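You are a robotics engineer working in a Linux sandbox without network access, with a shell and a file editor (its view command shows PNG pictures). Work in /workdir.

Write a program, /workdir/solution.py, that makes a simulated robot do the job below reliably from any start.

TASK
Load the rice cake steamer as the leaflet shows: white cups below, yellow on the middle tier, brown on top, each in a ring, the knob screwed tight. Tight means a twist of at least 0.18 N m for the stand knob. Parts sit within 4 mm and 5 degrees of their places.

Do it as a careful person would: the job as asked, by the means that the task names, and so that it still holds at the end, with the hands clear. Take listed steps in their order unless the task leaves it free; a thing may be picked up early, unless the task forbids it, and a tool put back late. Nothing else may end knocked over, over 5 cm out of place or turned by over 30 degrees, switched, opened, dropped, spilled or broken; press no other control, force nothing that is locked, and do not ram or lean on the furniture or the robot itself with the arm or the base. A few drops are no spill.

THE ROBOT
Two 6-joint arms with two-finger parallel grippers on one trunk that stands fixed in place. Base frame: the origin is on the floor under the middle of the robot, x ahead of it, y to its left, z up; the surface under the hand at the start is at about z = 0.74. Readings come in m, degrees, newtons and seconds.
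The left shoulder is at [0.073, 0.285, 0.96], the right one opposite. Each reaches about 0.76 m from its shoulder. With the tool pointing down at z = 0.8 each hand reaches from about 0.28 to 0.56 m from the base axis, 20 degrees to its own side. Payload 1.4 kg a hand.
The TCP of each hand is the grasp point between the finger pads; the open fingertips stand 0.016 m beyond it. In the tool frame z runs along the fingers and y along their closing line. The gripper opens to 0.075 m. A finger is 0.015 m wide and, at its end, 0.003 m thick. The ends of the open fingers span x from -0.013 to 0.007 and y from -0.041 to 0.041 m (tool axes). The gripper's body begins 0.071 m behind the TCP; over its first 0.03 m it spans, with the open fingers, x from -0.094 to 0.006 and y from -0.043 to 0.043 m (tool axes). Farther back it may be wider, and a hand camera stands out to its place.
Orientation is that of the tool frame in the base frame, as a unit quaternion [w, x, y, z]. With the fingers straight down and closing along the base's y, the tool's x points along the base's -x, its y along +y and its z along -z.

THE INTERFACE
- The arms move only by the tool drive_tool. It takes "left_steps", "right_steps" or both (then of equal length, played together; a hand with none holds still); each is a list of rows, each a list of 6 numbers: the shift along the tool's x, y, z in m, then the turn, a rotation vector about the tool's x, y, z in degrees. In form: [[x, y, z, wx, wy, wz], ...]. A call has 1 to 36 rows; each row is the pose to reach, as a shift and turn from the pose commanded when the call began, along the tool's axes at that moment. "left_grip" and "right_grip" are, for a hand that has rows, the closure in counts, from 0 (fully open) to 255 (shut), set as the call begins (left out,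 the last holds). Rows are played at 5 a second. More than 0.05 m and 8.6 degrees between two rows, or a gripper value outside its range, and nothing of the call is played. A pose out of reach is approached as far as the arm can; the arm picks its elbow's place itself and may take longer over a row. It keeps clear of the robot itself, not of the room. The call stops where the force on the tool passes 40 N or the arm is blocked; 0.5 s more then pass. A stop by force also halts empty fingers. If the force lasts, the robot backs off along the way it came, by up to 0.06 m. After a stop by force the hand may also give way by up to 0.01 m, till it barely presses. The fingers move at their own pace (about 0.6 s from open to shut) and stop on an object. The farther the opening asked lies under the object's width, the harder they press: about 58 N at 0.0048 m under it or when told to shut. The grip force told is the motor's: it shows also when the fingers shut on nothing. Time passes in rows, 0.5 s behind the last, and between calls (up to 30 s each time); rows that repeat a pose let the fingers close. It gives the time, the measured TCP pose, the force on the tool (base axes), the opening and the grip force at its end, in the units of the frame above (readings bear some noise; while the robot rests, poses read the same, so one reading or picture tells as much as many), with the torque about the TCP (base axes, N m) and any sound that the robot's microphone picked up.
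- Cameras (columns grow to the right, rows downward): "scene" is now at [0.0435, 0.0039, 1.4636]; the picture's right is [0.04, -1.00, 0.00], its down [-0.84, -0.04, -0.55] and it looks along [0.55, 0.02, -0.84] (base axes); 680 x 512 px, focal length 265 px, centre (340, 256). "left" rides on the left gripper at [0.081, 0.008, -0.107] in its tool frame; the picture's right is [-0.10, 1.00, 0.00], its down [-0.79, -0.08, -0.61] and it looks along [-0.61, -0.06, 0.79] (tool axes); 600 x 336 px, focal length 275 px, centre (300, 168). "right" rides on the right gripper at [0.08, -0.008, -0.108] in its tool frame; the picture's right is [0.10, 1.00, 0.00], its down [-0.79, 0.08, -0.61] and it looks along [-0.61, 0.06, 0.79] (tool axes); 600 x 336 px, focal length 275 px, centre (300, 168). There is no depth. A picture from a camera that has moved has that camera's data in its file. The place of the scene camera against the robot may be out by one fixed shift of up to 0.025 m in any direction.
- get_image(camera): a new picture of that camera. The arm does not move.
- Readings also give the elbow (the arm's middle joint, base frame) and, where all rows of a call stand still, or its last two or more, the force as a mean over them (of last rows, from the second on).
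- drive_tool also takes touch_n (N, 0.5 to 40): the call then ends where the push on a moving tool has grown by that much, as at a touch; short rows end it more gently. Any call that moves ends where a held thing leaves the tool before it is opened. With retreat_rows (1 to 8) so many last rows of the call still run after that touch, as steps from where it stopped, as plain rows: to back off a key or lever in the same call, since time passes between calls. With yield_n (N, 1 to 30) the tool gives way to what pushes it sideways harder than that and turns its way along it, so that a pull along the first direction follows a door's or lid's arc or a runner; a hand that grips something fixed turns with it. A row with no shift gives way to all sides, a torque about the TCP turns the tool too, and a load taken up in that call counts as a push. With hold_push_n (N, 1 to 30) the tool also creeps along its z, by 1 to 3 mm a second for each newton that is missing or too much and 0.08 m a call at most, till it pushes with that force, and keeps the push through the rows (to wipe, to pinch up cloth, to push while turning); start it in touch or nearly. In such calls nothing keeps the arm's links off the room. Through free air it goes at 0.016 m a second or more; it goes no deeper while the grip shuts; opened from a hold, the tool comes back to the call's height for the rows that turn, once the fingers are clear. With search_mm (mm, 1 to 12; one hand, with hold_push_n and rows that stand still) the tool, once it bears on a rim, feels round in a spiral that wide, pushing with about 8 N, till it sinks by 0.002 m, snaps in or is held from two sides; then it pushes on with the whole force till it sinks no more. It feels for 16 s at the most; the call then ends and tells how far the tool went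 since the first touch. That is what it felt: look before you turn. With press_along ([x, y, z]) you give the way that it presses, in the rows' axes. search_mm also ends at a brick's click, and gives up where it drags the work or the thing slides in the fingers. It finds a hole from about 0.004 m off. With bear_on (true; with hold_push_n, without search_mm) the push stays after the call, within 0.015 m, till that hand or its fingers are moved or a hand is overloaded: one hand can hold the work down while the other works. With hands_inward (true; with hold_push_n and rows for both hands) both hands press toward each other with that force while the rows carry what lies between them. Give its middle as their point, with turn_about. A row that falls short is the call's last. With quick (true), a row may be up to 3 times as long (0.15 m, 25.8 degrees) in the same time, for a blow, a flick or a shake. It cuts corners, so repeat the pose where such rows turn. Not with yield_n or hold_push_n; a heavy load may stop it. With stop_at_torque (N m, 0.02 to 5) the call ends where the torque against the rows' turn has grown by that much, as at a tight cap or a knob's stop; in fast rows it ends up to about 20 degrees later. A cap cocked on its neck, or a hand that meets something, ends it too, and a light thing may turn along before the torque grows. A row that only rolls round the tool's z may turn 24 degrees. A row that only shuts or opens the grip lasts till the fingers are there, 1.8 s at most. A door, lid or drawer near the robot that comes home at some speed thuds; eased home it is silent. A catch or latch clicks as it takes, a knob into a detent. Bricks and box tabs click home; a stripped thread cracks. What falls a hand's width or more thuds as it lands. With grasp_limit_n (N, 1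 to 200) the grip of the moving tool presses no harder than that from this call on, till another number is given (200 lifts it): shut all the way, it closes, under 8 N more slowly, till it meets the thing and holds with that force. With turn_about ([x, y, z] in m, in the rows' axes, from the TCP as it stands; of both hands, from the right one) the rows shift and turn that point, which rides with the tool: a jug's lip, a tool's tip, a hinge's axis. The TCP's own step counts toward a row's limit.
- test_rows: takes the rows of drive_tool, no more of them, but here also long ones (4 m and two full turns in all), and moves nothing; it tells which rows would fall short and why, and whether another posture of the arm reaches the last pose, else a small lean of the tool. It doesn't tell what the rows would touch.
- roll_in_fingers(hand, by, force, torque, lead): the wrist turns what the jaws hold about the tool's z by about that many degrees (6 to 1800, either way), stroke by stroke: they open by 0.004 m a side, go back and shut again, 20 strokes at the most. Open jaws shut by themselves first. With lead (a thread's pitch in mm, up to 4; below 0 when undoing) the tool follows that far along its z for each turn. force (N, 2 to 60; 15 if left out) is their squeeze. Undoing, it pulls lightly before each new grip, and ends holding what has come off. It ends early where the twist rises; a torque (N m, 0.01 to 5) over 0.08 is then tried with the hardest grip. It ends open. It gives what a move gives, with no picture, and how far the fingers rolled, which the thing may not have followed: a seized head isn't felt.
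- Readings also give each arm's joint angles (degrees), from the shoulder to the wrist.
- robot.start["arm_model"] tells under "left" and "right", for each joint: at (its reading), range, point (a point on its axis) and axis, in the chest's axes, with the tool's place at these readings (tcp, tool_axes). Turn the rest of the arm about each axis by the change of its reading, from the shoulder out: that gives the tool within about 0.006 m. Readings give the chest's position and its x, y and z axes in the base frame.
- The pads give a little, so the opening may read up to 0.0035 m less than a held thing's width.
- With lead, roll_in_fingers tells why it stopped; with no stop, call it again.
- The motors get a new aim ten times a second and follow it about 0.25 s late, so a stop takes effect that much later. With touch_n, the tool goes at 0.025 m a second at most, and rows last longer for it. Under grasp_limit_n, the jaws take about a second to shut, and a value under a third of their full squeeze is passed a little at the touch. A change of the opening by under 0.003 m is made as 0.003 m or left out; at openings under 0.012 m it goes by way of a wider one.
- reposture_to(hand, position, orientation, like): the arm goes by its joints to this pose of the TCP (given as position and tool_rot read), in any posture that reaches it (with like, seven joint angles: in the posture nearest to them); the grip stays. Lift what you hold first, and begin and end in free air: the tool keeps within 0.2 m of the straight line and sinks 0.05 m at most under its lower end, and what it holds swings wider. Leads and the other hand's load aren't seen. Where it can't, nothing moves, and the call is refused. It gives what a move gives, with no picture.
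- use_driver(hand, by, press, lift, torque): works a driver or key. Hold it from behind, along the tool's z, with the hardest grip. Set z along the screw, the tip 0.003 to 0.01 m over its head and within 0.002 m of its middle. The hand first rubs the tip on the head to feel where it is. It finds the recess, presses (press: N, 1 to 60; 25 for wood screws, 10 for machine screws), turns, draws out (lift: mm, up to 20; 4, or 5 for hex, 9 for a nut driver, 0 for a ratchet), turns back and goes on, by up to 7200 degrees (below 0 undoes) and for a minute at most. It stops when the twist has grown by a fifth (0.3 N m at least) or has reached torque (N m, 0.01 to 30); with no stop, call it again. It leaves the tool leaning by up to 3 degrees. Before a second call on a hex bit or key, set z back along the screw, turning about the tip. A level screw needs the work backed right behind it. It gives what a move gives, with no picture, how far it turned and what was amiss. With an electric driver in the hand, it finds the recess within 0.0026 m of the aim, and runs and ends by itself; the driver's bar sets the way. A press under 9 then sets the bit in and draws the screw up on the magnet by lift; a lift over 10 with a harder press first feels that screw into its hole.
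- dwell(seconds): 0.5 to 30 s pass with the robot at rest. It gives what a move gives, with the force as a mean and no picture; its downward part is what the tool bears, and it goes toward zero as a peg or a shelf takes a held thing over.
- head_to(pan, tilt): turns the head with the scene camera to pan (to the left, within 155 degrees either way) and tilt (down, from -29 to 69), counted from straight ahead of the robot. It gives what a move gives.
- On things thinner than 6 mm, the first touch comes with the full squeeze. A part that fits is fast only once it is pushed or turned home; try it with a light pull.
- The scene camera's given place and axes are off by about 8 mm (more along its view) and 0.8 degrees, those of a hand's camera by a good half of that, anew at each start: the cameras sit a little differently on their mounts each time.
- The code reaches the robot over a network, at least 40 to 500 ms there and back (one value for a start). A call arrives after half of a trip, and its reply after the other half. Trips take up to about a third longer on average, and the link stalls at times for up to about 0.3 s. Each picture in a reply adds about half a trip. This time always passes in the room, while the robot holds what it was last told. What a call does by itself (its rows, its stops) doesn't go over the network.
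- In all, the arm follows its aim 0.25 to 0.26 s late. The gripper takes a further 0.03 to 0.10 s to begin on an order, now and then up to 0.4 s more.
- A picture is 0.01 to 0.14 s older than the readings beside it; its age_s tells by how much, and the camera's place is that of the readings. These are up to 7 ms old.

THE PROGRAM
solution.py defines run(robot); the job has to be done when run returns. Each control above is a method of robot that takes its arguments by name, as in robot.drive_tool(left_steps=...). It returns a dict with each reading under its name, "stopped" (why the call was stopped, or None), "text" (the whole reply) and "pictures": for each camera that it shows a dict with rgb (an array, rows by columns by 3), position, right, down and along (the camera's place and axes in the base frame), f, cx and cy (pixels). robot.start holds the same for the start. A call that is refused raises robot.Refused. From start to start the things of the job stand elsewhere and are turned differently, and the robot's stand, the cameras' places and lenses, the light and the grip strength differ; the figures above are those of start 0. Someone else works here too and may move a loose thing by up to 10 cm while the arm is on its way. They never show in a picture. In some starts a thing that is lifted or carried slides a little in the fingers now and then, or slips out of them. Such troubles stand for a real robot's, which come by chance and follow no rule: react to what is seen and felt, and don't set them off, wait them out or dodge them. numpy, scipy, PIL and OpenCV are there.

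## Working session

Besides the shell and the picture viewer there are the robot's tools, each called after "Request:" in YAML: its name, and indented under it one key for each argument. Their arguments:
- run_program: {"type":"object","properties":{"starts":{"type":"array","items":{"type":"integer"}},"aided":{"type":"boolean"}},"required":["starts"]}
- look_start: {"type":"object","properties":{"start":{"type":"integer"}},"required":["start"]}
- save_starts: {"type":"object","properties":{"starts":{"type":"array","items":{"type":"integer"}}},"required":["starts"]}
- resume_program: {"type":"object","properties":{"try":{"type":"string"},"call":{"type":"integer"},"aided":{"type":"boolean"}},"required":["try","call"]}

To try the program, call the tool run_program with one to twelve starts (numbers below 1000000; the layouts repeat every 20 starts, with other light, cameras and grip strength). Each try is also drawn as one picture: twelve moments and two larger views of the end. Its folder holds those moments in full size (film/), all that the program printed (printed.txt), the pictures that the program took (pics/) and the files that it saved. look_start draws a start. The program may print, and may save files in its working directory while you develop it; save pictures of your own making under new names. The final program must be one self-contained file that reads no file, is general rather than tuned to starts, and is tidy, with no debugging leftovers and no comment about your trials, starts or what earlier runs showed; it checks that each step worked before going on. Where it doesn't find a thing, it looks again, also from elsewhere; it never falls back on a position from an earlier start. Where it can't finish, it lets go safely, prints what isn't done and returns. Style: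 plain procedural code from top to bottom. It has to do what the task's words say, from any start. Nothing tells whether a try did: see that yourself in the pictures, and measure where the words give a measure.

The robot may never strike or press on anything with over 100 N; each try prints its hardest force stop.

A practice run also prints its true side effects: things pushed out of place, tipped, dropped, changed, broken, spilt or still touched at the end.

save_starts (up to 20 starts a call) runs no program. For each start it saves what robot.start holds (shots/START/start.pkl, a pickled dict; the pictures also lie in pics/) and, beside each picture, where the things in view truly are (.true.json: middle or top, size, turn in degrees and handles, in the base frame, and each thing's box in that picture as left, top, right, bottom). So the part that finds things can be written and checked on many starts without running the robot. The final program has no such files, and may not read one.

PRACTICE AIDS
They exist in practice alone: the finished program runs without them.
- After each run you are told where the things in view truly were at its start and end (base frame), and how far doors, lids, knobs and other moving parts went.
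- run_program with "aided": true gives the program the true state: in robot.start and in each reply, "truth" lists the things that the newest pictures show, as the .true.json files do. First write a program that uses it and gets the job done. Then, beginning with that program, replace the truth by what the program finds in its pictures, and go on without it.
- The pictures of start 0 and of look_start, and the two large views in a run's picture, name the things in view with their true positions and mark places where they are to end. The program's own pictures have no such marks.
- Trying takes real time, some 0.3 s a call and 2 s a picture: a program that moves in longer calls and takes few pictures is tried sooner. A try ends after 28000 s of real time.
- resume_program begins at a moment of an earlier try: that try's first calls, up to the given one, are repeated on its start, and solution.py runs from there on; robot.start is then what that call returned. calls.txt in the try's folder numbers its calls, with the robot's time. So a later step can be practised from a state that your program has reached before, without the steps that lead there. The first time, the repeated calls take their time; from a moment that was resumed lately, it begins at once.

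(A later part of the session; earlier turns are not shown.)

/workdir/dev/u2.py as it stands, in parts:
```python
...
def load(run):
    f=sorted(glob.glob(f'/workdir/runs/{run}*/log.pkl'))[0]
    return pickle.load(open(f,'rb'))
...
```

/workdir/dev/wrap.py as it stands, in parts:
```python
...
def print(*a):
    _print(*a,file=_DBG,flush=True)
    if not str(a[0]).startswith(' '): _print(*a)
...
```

```bash
cd /workdir && for s in 204 206 207 211 212 214 216 217 225 229 221 239; do echo "$s: $(ls runs/056_start$s/pics/*scene.png | xargs -n1 basename | cut -d_ -f1 | tr '\n' ' ')"; done
python3 - <<'E'
import cv2,glob,numpy as np
S=[204,206,207,211,212,214,216,217,225,229,221,239]
ims=[]
for s in S:
    fs=sorted(glob.glob(f'/workdir/runs/056_start{s}/pics/*.png'),key=lambda f:int(f.split('/')[-1].split('_')[0]))
    im=cv2.imread(fs[-1]);im=cv2.resize(im,(600,336)) if im.shape[1]!=600 else im
    cv2.putText(im,f'{s} {fs[-1].split("/")[-1]}',(5,20),0,.6,(0,255,255),2);ims.append(im)
cv2.imwrite('/workdir/tmp/end056.png',np.vstack([np.hstack(ims[i:i+3]) for i in range(0,12,3)]))
E
cat parts/70_cups.py
```

```text
204: 000 007 052 053 266 303 456 551 584 
206: 000 007 052 053 355 379 
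207: 000 007 051 052 130 
211: 000 007 054 055 200 
212: 000 007 052 053 072 163 407 
214: 000 007 053 054 309 332 466 
216: 000 007 053 055 
217: 000 007 052 053 
225: 000 007 051 052 068 146 407 430 560 599 635 
229: 000 007 054 055 481 
221: 000 007 053 054 
239: 000 007 050 051 590 
# ---------------------------------------------------------------- taking and leaving

def grip_on(arm, z):
    """The point on the pads' middle line that is at the height z."""
    p, R = true_place(arm)
    return GRIP_POINT + UP * (z - (p + R @ GRIP_POINT)[2]) / R[2, 2]


def held_place(arm):
    p, R = true_place(arm)
    return p + R @ arm["held"]["p"], R @ arm["held"]["R"]


def hold(arm, thing):
    """Note how a thing lies in the hand."""
    p, R = true_place(arm)
    arm["held"] = dict(thing, p=R.T @ (thing["p"] - p), R=R.T @ thing["R"])


def holding(job, arm):
    """Whether the fingers still hold their thing; if it is gone, the table has to be surveyed again."""
    held, squeeze = arm["held"], arm["reply"][arm["hand"] + "_finger_force"]
    if held is None:
        return False
    if squeeze >= 2 and abs(arm["opening"] - WIDTHS[held["kind"]]) <= (0.022 if "grip" in held else 0.005):
        return True
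    below = np.r_[held_place(arm)[0][:2], MAT_Z + HEIGHTS[held["kind"]]]
    job["things"].append(dict(held, p=below, R=np.eye(3), lost=True))
    job["dropped"].add(held["kind"])
    arm["held"], job["stale"] = None, True
    return False


def rise(job, arm, height=HOVER):
    """Go straight up, as far as the arm reaches."""
    poses = [raised(true_pose(arm), height * share) for share in (1, 0.8, 0.6, 0.4)]
    return straight(job, arm, next((pose for pose in poses if joint_room(arm, pose) > 0), poses[-1]))


def let_go(job, arm, opening):
    arm["held"] = None
    drive(job, arm, [slack(arm)] * 4, opening=opening)


def grip(job, arm, force):
    """Shut the fingers till they press on something."""
    for _ in range(3):
        drive(job, arm, [arm["aim"]] * 2, opening=0, grasp_limit_n=force)
        if arm["reply"][arm["hand"] + "_finger_force"] > 0.5 * min(force, 30):
            break


def press(job, arm, force):
    """Change smoothly to pressing the held thing down with this force; under 0 the hand takes up a load."""
    before, arm["held"]["press"] = arm["aim"], force
    return drive(job, arm, list(np.linspace(before, slack(arm), 5)) + [slack(arm)])


def shut_on(job, arm, thing):
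    """Shut the fingers on a thing and lift it; where they miss, open them and draw back.

    They hold at an opening just under its width, as fingers told to shut would squeeze a round thing out like a pip.
    """
    before, force = arm["opening"], GRIP_FORCES[thing["kind"]]
    drive(job, arm, [slack(arm)])
    grip(job, arm, force)
    hold(arm, thing)
    forget(job, thing)
    if holding(job, arm):
        arm["held"]["p"][1] -= grip_place(arm["held"])[1]
        drive(job, arm, [arm["aim"]] * 2, opening=arm["opening"] - force / GRIP_STIFFNESS - 0.0005)
    else:
        let_go(job, arm, before)
    rise(job, arm)
    return holding(job, arm)


def see_again(view, thing, spread, tilt=4, least=FAIR):
    """Correct a thing's pose by a close picture. False if it is not there."""
    if thing["kind"] == "tier":
        seen = find_plate(view, thing["p"], thing["R"], 3 * spread, spread, tilt)
    else:
        spreads = [spread, spread, min(spread, 0.003 + tilt / 4000)]
        seen = fit_outline(view, thing["kind"], thing["p"], thing["R"], spreads, tilt)
    if seen is None or seen.get("mark", 1) < least:
        return False
    thing.update(seen)
    if thing["kind"] == "knob" and not is_fallen(thing):
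        thing.update(fit_outline(view, "knob", thing["p"], thing["R"], 0.004, min(tilt, 4), whole=True))
    return True


def is_as_listed(job, view, thing):
    """Whether a thing that seems to stand does so, and a cup holds the batter that it is listed with.

    After a drop, a fallen knob can pass for a standing one, and a cup's steel foot for white batter.
    """
    if thing["kind"] == "knob" and "knob" in job["dropped"] and not is_fallen(thing):
        return find_fallen_knob(job, view) is None
    if thing["kind"] != "cup" or not shows_batter(view, thing["p"], thing["R"], 0.3):
        return True
    doubtful = "cup" in job["dropped"] and thing["colour"] == "white" and thing["mark"] < 0.6
    fallen = find_fallen_cup(job, view) if doubtful else None
    stands = fallen is None or flat_distance(fallen["p"], thing["p"]) > 0.03
    return stands and batter_colour(view, thing) in (None, thing["colour"])


def rest_knob(job, view, knob):
    """Move the knob along the line of sight: a fallen one onto the ground, a standing one out of the ground."""
    middle, ground = middle_of(knob), ground_under(job, middle_of(knob))
    height = KNOB_H / 2 if is_fallen(knob) else max(middle[2] - ground, KNOB_H / 2 - 0.003)
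    if is_lying(knob):
        knob["R"], height = turn(2, bearing(knob["R"][:, 2])) @ turn(1, KNOB_LYING), KNOB_R - 0.001
    middle = onto_plane(view, project(view, middle), ground + height)
    knob["p"] = middle + KNOB_H / 2 * knob["R"][:, 2]


def find_again(job, view, thing, spread):
    """Correct a thing's pose by a close picture; where it is not there, the table has to be surveyed again."""
    is_knob = thing["kind"] == "knob"
    seen = see_again(view, thing, spread) or is_knob and not is_fallen(thing) and see_again(view, thing, spread, 12)
    if seen and is_as_listed(job, view, thing):
        if is_knob:
            rest_knob(job, view, thing)
        return True
    job["stale"] = thing["lost"] = True
    notice_stray(job, view, thing["kind"])
    return False


def close_in(job, arm, thing, angles):
    """Bring the open fingers round a thing, looking at it from above and once more from between them."""
    opening = opening_for(thing)
    if not travel(job, arm, raised(pose_at(grip_place(thing), angles), HOVER), opening=opening):
        return False
    view = look(job, arm)
    job["stale"] |= notice(job, view)
    if not find_again(job, view, thing, 0.007):
        return False
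    for _ in range(3):
        pose = pose_at(grip_place(thing), angles)
        if rate_poses(job, arm, pose[None], opening, thing)[0] < 0:
            break
        if flat_distance(true_pose(arm), pose) > 0.008:
            straight(job, arm, raised(pose, 0.03))
        if not straight(job, arm, pose) or not find_again(job, look(job, arm), thing, 0.004):
            break
        place = grip_place(thing)
        if abs(grip_on(arm, place[2])[2]) < 0.006 and trim(job, arm, grip_on(arm, place[2]), place, 0.002):
            return True
        rise(job, arm, 0.025)
    rise(job, arm)
    return False


def take(job, arm, thing, angles):
    """Pick a thing up, and note the pose where that fails."""
    pose = pose_at(grip_place(thing), angles)
    put_aside(job, arm)
    if arm["held"] is None and close_in(job, arm, thing, angles) and shut_on(job, arm, thing):
        return True
    job["failures"].append((arm["hand"], pose))
    arm["aim_known"] = False
    return False


def see_held(arm, view):
    """Correct how a thing lies in the hand, in which it may have slid."""
    p, R = held_place(arm)
    thing = dict(arm["held"], p=p, R=R)
    seen = see_again(view, thing, 0.003, 6, FAINT) or see_again(view, thing, 0.007, 15, FAINT)
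    hold(arm, thing)
    return seen


def upright_pose(job, arm, point, target, angles, opening):
    """The pose that puts a point of the held thing at a target, with that thing as upright as the arm can hold it."""
    R = axes_of(np.r_[0, 0, 0, angles])
    correction = -to_rotvec(axes_along(R @ arm["held"]["R"][:, 2]))
    poses = np.array([pose_at(target, pose_of(target, from_rotvec(share * correction) @ R)[3:], point)
                      for share in np.linspace(1, 0, 9)])
    marks = rate_poses(job, arm, poses, opening, lift=0.02)
    return poses[np.argmax(marks >= min(0.25, marks.max()))]


def foot_of(arm):
    """The middle of the held thing's underside, in tool axes."""
    return arm["held"]["p"] - HEIGHTS[arm["held"]["kind"]] * arm["held"]["R"][:, 2]


def set_down(job, arm, spot, angles):
    """Stand the held thing on the mat, or lay it there if it leans too far."""
    held, foot, height = arm["held"], foot_of(arm), HEIGHTS[arm["held"]["kind"]]
    pose = upright_pose(job, arm, foot, spot, angles, OPENINGS[held["kind"]])
    R = axes_of(pose) @ held["R"]
    upper, lower = np.sin(np.radians(lean(R))) * np.array(RADII[held["kind"]])
    edge = max(lower, upper - height * R[2, 2])
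    arrived = travel(job, arm, raised(pose, HOVER + edge / 2)) and straight(job, arm, raised(pose, edge + 0.006))
    if not arrived or not holding(job, arm):
        job["failures"].append((arm["hand"], pose))
        return
    place = np.r_[sink(job, arm, foot, spot[2] + edge)[:2], spot[2]]
    let_go(job, arm, OPENINGS[held["kind"]])
    job["things"].append({"kind": held["kind"], "colour": held.get("colour"), "p": place + UP * height,
                          "R": turn(2, bearing(R[:, 0])), "lost": lean(R) > FALLEN})
    job["stale"] |= lean(R) > FALLEN
    rise(job, arm)


def lean_left(arm, poses, marks):
    """For a table of poses to let go in, the held thing's lean once it is at rest.

    Where it stays fallen, the lean counts for more the less the hand can tilt there to right it.
    """
    axes = axes_of(poses) @ arm["held"]["R"][:, 2]
    leans = np.degrees(np.arccos(np.clip(axes[..., 2], -1, 1)))
    rest = np.interp(leans, [0, 25, FALLEN, 100, 125], [0, 25, 80, 80, 180])
    along = abs(wrap(bearing(axes)[..., None] - poses[0, :, 3], 180)) < 4
    return rest + (rest > 25) * 5 * (len(TILTS) - (along * (marks > 0.2).sum(0)).max(-1))


def put_aside(job, arm, near=None):
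    """Stand whatever the hand holds on a clear place, near the hand or a given place, as upright as the arm can."""
    for gap in [0.035] * (near is not None) + [0.02, 0.02, 0.008, 0.008]:
        if not holding(job, arm):
            return
        kind, here, options = arm["held"]["kind"], true_pose(arm), []
        aim = here if near is None else near
        for spot in free_spots(job, aim, max(RADII[kind][0], CUP_R), gap, 100):
            poses, marks = grip_table(job, arm, standing_grip(kind, spot), OPENINGS[kind])
            worth = np.minimum(marks, 0.5) - lean_left(arm, poses, marks) / 50
            worth -= abs(wrap(poses[..., 3] - here[3])) / 2000
            worth[marks < 0.05] = -np.inf
            options.append((worth.max() - spot_cost(job, spot, aim), spot, poses.reshape(-1, 6)[worth.argmax(), 3:]))
        worth, spot, angles = max(options, key=lambda option: option[0], default=(-np.inf, None, None))
        if worth > -np.inf:
            set_down(job, arm, spot, angles)


def best_hand(job, thing, grips=righting_grip):
    """The arm that can best grip a thing however it lies, with the angles and their mark."""
    return max(((arm, *grips(job, arm, thing)) for arm in job["arms"].values()), key=lambda option: option[2])


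def carry_off(job, arm, thing, angles, shunned, to_workplace):
    """Take a thing and stand it on the mat outside some circles (x, y, radius), near by or where the arm is free."""
    if take(job, arm, thing, angles):
        see_held(arm, look(job, arm))
        job["clutter"] = [(*area, TABLE_Z) for area in shunned]
        put_aside(job, arm, WORKPLACE[arm["hand"]] if to_workplace else None)
        job["clutter"] = []


def stand_up(job, thing):
    """Stand a leaning or fallen thing upright on the mat, or take a step toward that. False if nothing can be done.

    The steps are to move a cup that is in the way, to turn a thing that is upside down onto its side,
    and to carry a lying one to where the arm has room for it.
    """
    thing.pop("grip", None)
    if lean(thing["R"]) > UPTURNED:
        thing["grip"] = -0.7 * HEIGHTS[thing["kind"]]
    mover, (arm, angles, mark) = thing, best_hand(job, thing)
    neighbours = [cup for cup in loose(job, "cup") if cup is not thing and flat_distance(cup["p"], thing["p"]) < 0.13]
    for cup in neighbours if mark < 0.08 else []:
        without = dict(job, things=[other for other in job["things"] if other is not cup])
        freed, move = best_hand(without, thing)[2], best_hand(job, cup)
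        if min(freed - 0.03, move[2]) > max(mark, 0):
            mover, (arm, angles), mark = cup, move[:2], min(freed - 0.03, move[2])
    crosswise = best_hand(job, thing, crosswise_grip)
    if is_lying(thing) and crosswise[2] > mark:
        mover, (arm, angles, mark), thing["grip"] = thing, crosswise, -HEIGHTS[thing["kind"]] / 2
    if mark > 0:
        carry_off(job, arm, mover, angles, [(*thing["p"][:2], 0.09)] * (mover is not thing), is_fallen(mover))
    return mark > 0


def fetch(job, kind, colour, seats):
    """Take a cup or the knob for one of the seats, by way of a stop on the mat where need be.

    Gives the arm that holds it, the seat's name and the angles to leave it, or None.
    """
    idle = 0
    for _ in range(24):
        if not take_stock(job) or not keep_stand_in_reach(job):
            break
        things = loose(job, kind, colour)
        things = [thing for thing in things if flat_distance(thing["p"], job["top"]["p"]) < PLATE_R] or things
        if any(stand_up(job, thing) for thing in things if is_fallen(thing)):
            continue
        plan = plan_move(job, [thing for thing in things if lean(thing["R"]) < LEANING], seats(job))
        if plan is not None:
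            arm, thing, first, last, name, place = plan
            if take(job, arm, thing, first):
                if name is not None:
                    return arm, name, last
                set_down(job, arm, place, last)
                put_aside(job, arm)
        elif not any(stand_up(job, thing) for thing in things if not is_fallen(thing)):
            stuck = all(thing.get("cramped") for thing in things)
            for thing in things:
                thing.update(cramped=True, lost=stuck)
            job["stale"], idle = stuck, idle + stuck
            if idle == 3:
                break
    return None


# ---------------------------------------------------------------- the cups

def free_rings(job):
    return {ring: ring_place(job, ring) for ring in range(4) if ring not in job["filled"]}


def put_in_ring(job, arm, ring, angles):
    """Lower the held cup into a ring and let it go."""
    if not travel(job, arm, raised(pose_at(ring_place(job, ring), angles, foot_of(arm)), 0.038)):
        return False
    for _ in range(3):
        view, expected = look(job, arm), ring_place(job, ring)
        if not holding(job, arm) or not see_held(arm, view):
            return False
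        if not see_top(job, view):
            find_stand(job, arm)
            return False
        foot, seat = foot_of(arm), ring_place(job, ring)
        pose = upright_pose(job, arm, foot, seat, angles, 0.06)
        if flat_distance(seat, expected) > 0.01 or lean(axes_of(pose) @ arm["held"]["R"]) > 11:
            return False
        straight(job, arm, swung_up(arm, pose, 0.014), stride=0.007)
        over_ring = point_slopes(arm, foot, arm["q"])[0][2] > seat[2] + 0.007
        if over_ring and trim(job, arm, foot, seat + UP * 0.0035, 0.001, True):
            end = sink(job, arm, foot, seat[2])
            if holding(job, arm) and flat_distance(end, seat) < 0.0035 and end[2] < seat[2] + 0.008:
                let_go(job, arm, 0.062)
                job["filled"].append(ring)
                rise(job, arm)
                return True
        rise(job, arm, 0.025)
    return False


def other_ring(job, arm):
    """The best free ring for the held cup at the hand's tilt, with the angles to leave it there, or None."""
    tilt = abs(TILTS - true_pose(arm)[4]).argmin()
    grips = {ring: best_grips(job, arm, seat + UP * CUP_H, "cup", lift=0.035) for ring, seat in free_rings(job).items()}
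    ring = max(grips, key=lambda ring: grips[ring][1][tilt])
    return (ring, grips[ring][0][tilt, 3:]) if grips[ring][1][tilt] > 0.3 else None


def check_ring(job, view, ring):
    """Whether a picture shows a cup flat in this ring; None where it cannot tell. A perched cup is loose again."""
    rim = ring_place(job, ring) + UP * CUP_H
    cup = fit_outline(view, "cup", rim + UP * 0.001, np.eye(3), 0.003, 8)
    if cup["mark"] < FAIR or facing(view, rim, UP) > 0.87 or not in_picture(view, rim + circle(CUP_R, 0, 12), 0).all():
        return None
    centred = flat_distance(cup["p"], rim) < 0.005
    if centred and lean(cup["R"]) < 4.5:
        return True
    if centred and lean(cup["R"]) < 7 and cup["mark"] < 0.5:
        return None
    job["filled"].remove(ring)
    job["things"].append(dict(cup, colour=COLOURS[job["level"]]))
    return False


def confirm_rings(job, rings, view=None):
    """Look at these rings, from one side after the other, till it is clear for each whether its cup sits in it."""
    for heading in (0, 50, -50, 90, -90):
        if rings and view is None:
            middle = np.mean([ring_place(job, ring) for ring in rings], 0)
            view = look_at(job, middle + UP * CUP_H / 2, 0.21, heading, 10)
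        if view is not None:
            see_top(job, view)
            rings, view = [ring for ring in rings if check_ring(job, view, ring) is None], None
    if rings:
        job.update(filled=[ring for ring in job["filled"] if ring not in rings], stale=True)


def hemmed_in(job):
    """A cup or the knob that can be taken now but hardly once the stand has grown: (arm, thing, angles), or None."""
    for thing in loose(job, "cup") + loose(job, "knob"):
        level = COLOURS.index(thing["colour"]) if thing["kind"] == "cup" else 2
        later = best_hand(dict(stand_at(job, job["top"]["p"], level), filled=job["filled"]), thing)[2]
        arm, angles, mark = best_hand(job, thing)
        if later < 0.35 and mark > max(1.5 * later + 0.1, 0):
            return arm, thing, angles
    return None


def make_room(job):
    """Move things away that would be hemmed in by the stand."""
    for _ in range(4):
        move = hemmed_in(job) if take_stock(job) else None
        if move is None:
            break
        carry_off(job, *move, [(*job["top"]["p"][:2], 0.14)], True)


def fill_rings(job):
    """Put the four cups of this level's colour into its rings, clear the stand's side and look over the cups."""
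    for _ in range(15):
        if len(job["filled"]) == 4:
            make_room(job)
            confirm_rings(job, list(job["filled"]))
        if len(job["filled"]) == 4:
            return True
        fetched = fetch(job, "cup", COLOURS[job["level"]], free_rings)
        if fetched is None:
            break
        arm, ring, angles = fetched
        if not put_in_ring(job, arm, ring, angles) and holding(job, arm):
            job["failures"].append((arm["hand"], pose_at(ring_place(job, ring) + UP * CUP_H, angles)))
            ring, angles = other_ring(job, arm) or (None, None)
            if ring is not None:
                put_in_ring(job, arm, ring, angles)
        if ring in job["filled"]:
            confirm_rings(job, [ring], look(job, arm))
        put_aside(job, arm)
    return False
```

View /workdir/tmp/end056.png

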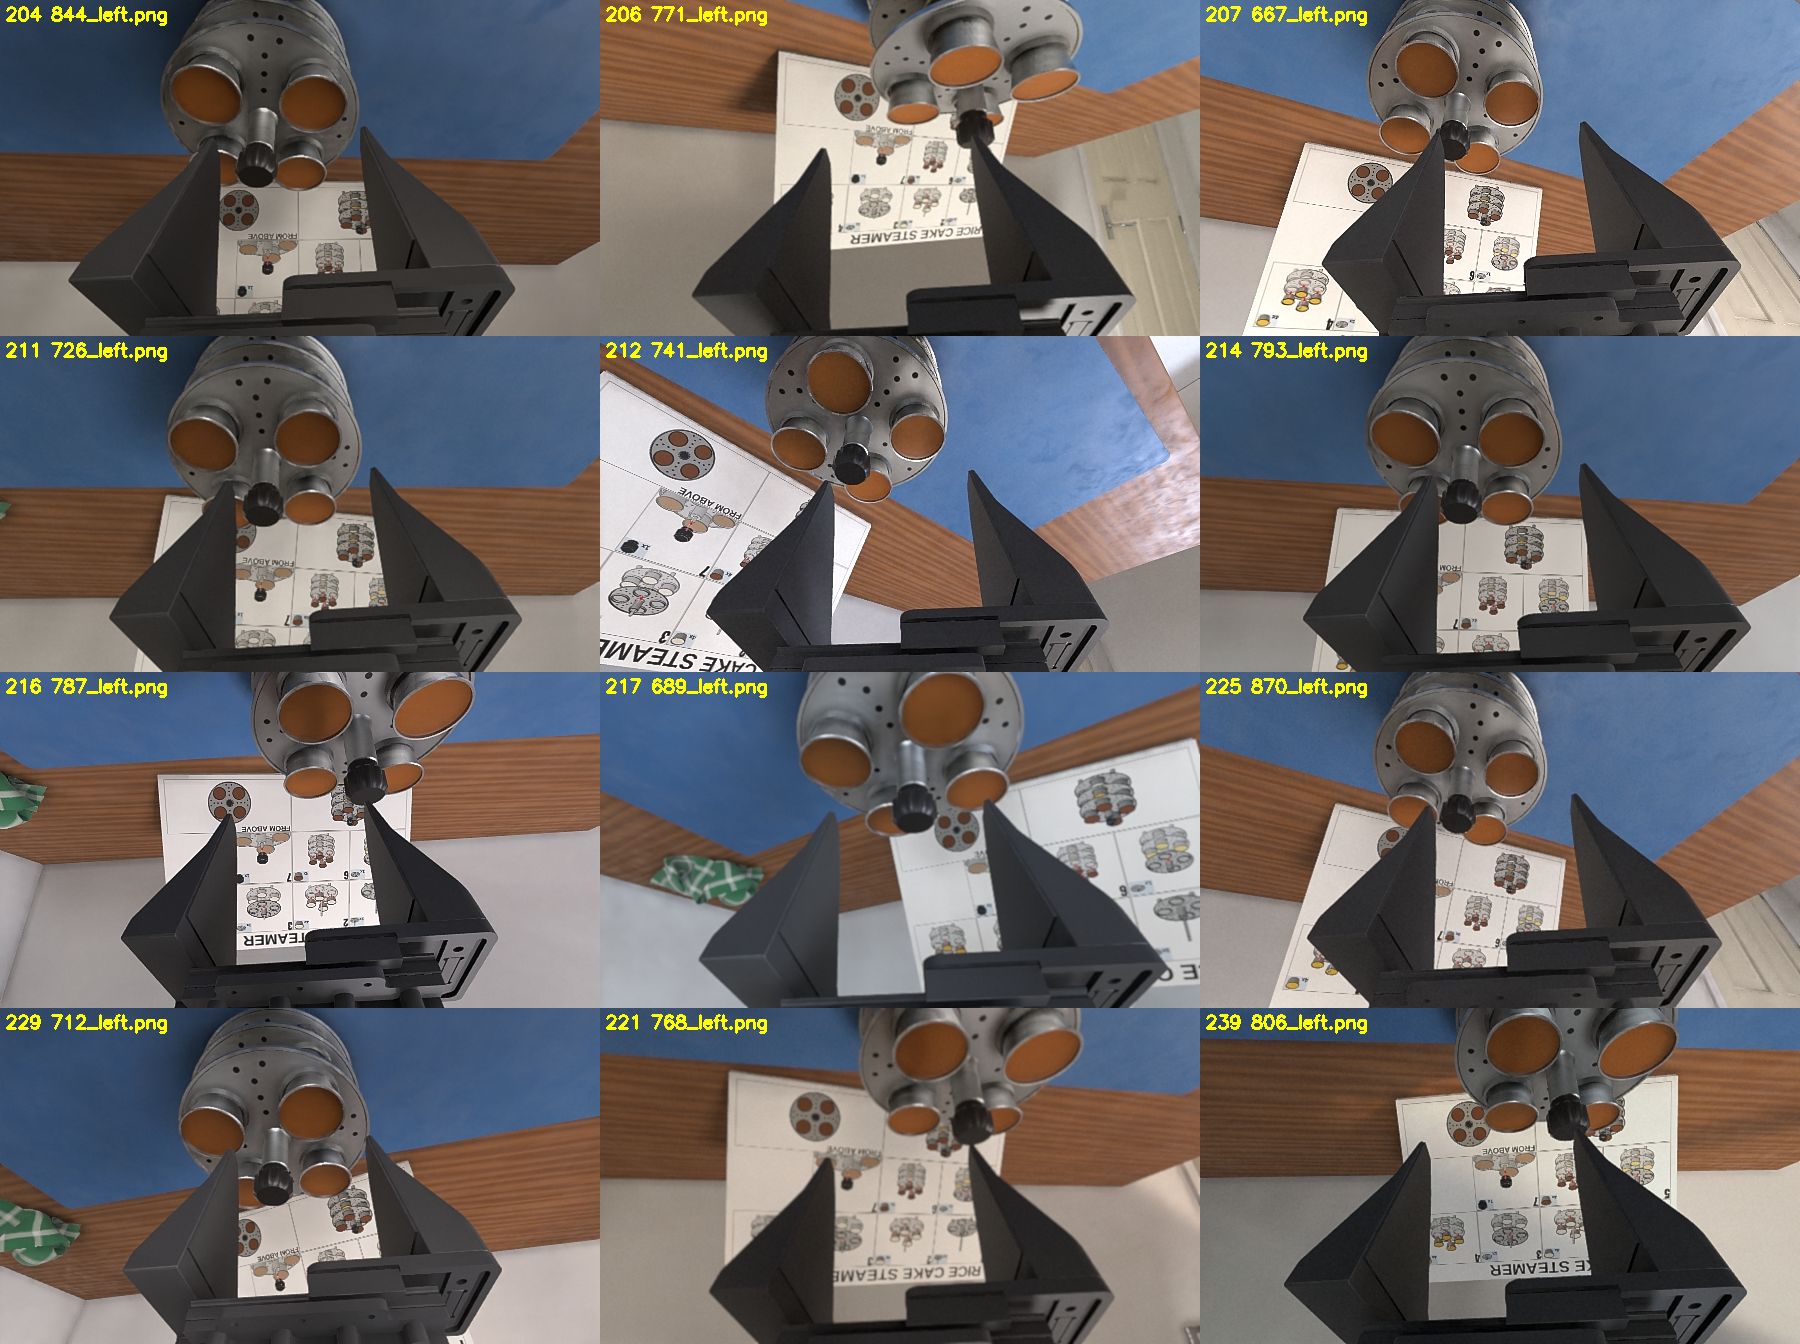

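```bash
cd /workdir && cat > tmp/lv.py <<'E'
import cv2,glob,json,numpy as np
S={204:[(.421,.257),(.269,.39)],206:[(.555,.407),(.405,.542)],207:[(.474,.357),(.324,.493)],211:[(.415,.28),(.262,.412)],212:[(.52,.453),(.388,.678)],214:[(.516,.361),(.386,.571)],216:[(.568,.296),(.417,.43)],217:[(.57,.303),(.42,.438)],225:[(.508,.349),(.36,.486)],229:[(.42,.253),(.27,.388)],221:[(.559,.404),(.406,.536)],239:[(.511,.357),(.361,.491)]}
out=[[],[]]
for s,tiers in S.items():
    fs=sorted(glob.glob(f'runs/056_start{s}/pics/*.json'),key=lambda f:int(f.split('/')[-1].split('_')[0]))
    fs=[f for f in fs if 'scene' not in f]
    picks=[]
    for t in tiers:
        for i,f in enumerate(fs):
            J=json.load(open(f));p=np.array(J['position']);a=np.array(J['along'])*0.93-np.array(J['down'])*0.36
            hit=p+a*(0.76-p[2])/a[2]
            if int(f.split('/')[-1].split('_')[0])>150 and np.hypot(*(hit[:2]-t))<0.09: picks.append(i-1);break
    picks=sorted(picks)+[0,0]
    for k in range(2):
        f=fs[picks[k]];im=cv2.imread(f[:-4]+'png')[:250,60:540].copy()
        cv2.putText(im,f'{s} {f.split("/")[-1][:-5]}',(5,20),0,.6,(0,255,255),2);out[k].append(im)
for k in range(2): cv2.imwrite(f'tmp/lv{k}.png',np.vstack([np.hstack(out[k][i:i+3]) for i in range(0,12,3)]))
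E
python3 tmp/lv.py
```

```text
(no output)
```

View /workdir/tmp/lv0.png

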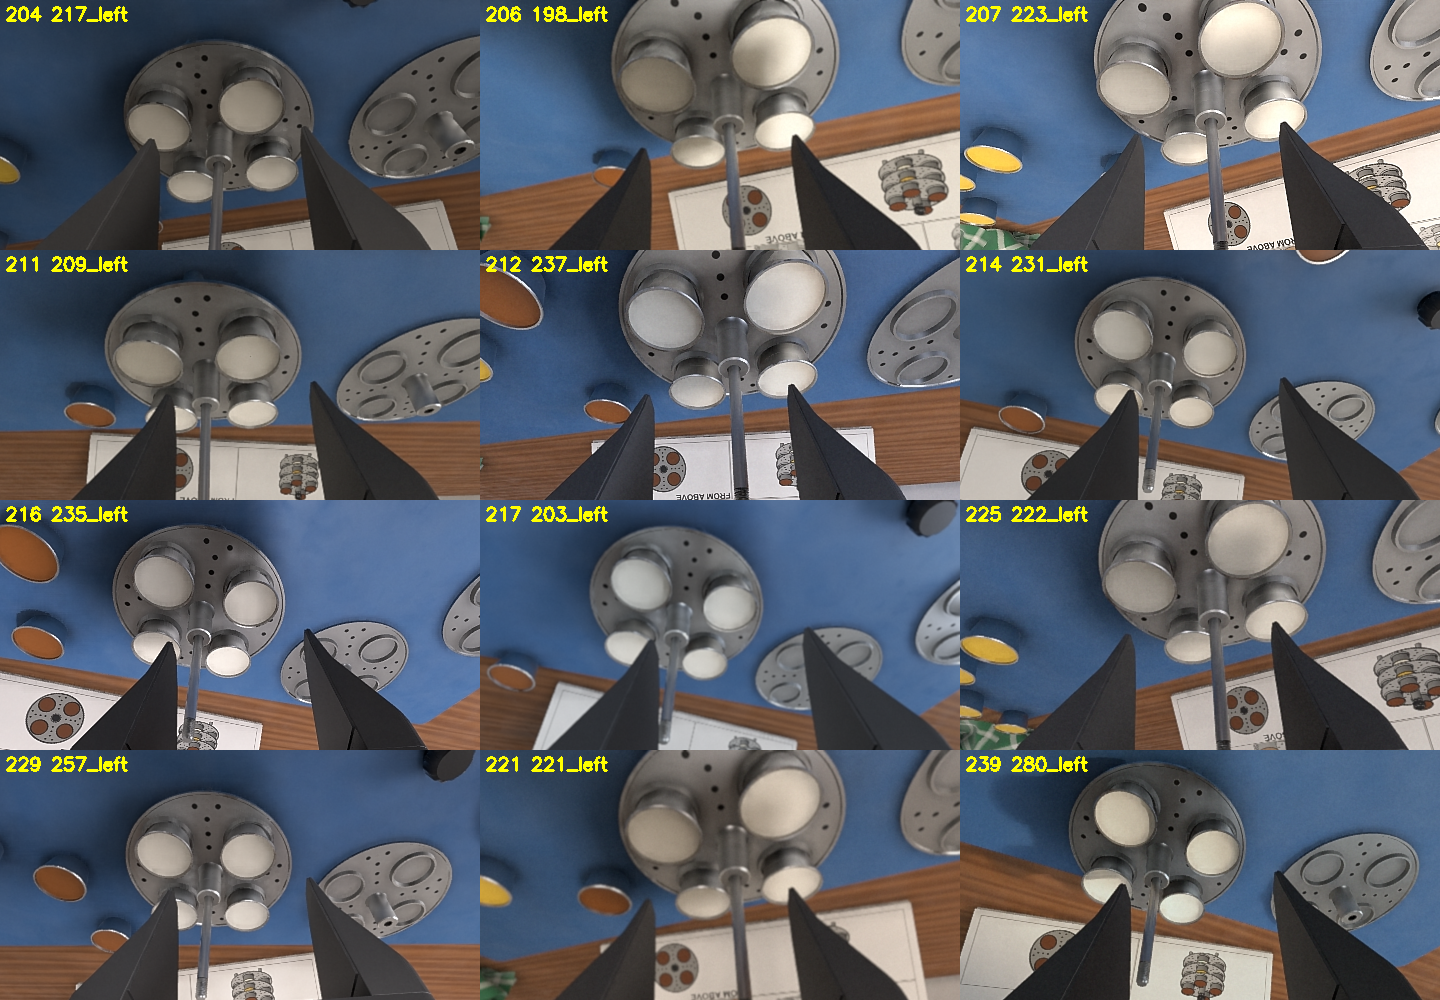

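View /workdir/tmp/lv1.png

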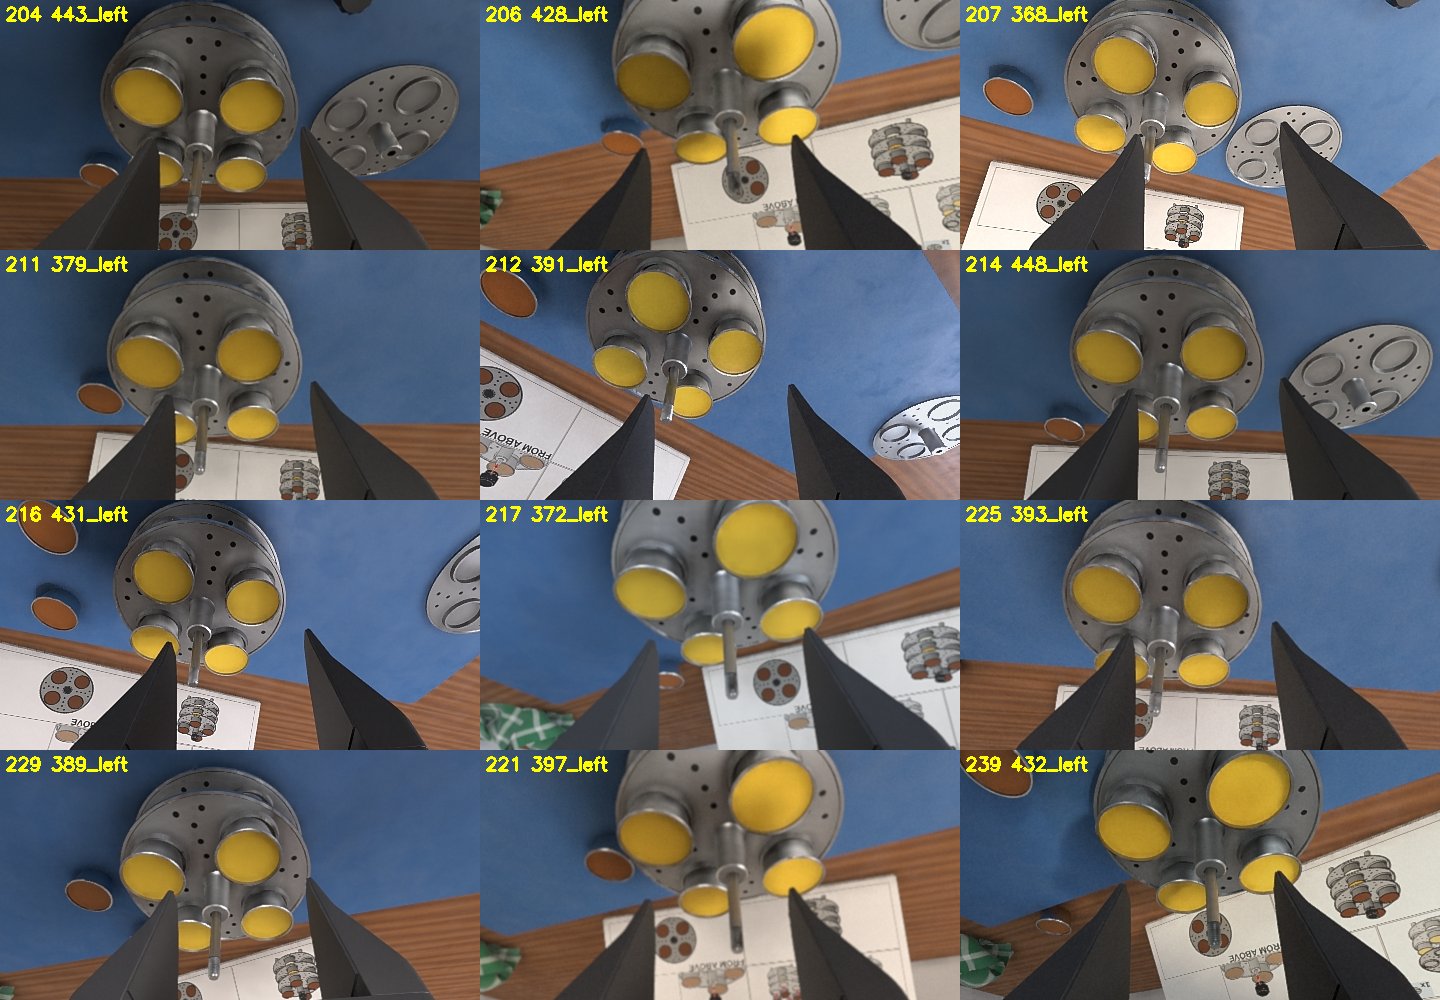

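```bash
cd /workdir && cat > tmp/sv.py <<'E'
import cv2,glob,json,numpy as np
rows=[]
for s in [204,206,207,211,212,214,216,217,225,229,221,239]:
    fs=sorted(glob.glob(f'runs/056_start{s}/pics/*.png'),key=lambda f:int(f.split('/')[-1].split('_')[0]))
    n=[int(f.split('/')[-1].split('_')[0]) for f in fs]
    for i,f in enumerate(fs):
        if 'scene' in f and n[i]>58:
            row=[]
            for g in [fs[i-2],fs[i-1],f,fs[i+1]]:
                im=cv2.imread(g)
                im=cv2.resize(im[190:420,110:560],(400,224)) if 'scene' in g else cv2.resize(im,(400,224),interpolation=cv2.INTER_AREA)
                cv2.putText(im,f'{s} {g.split("/")[-1][:-4]}',(5,16),0,.55,(0,255,255),2);row.append(im)
            rows.append(np.hstack(row))
print(len(rows))
for k in range(0,len(rows),6): cv2.imwrite(f'tmp/sv{k//6}.png',np.vstack(rows[k:k+6]))
E
python3 tmp/sv.py
```

```text
24
```

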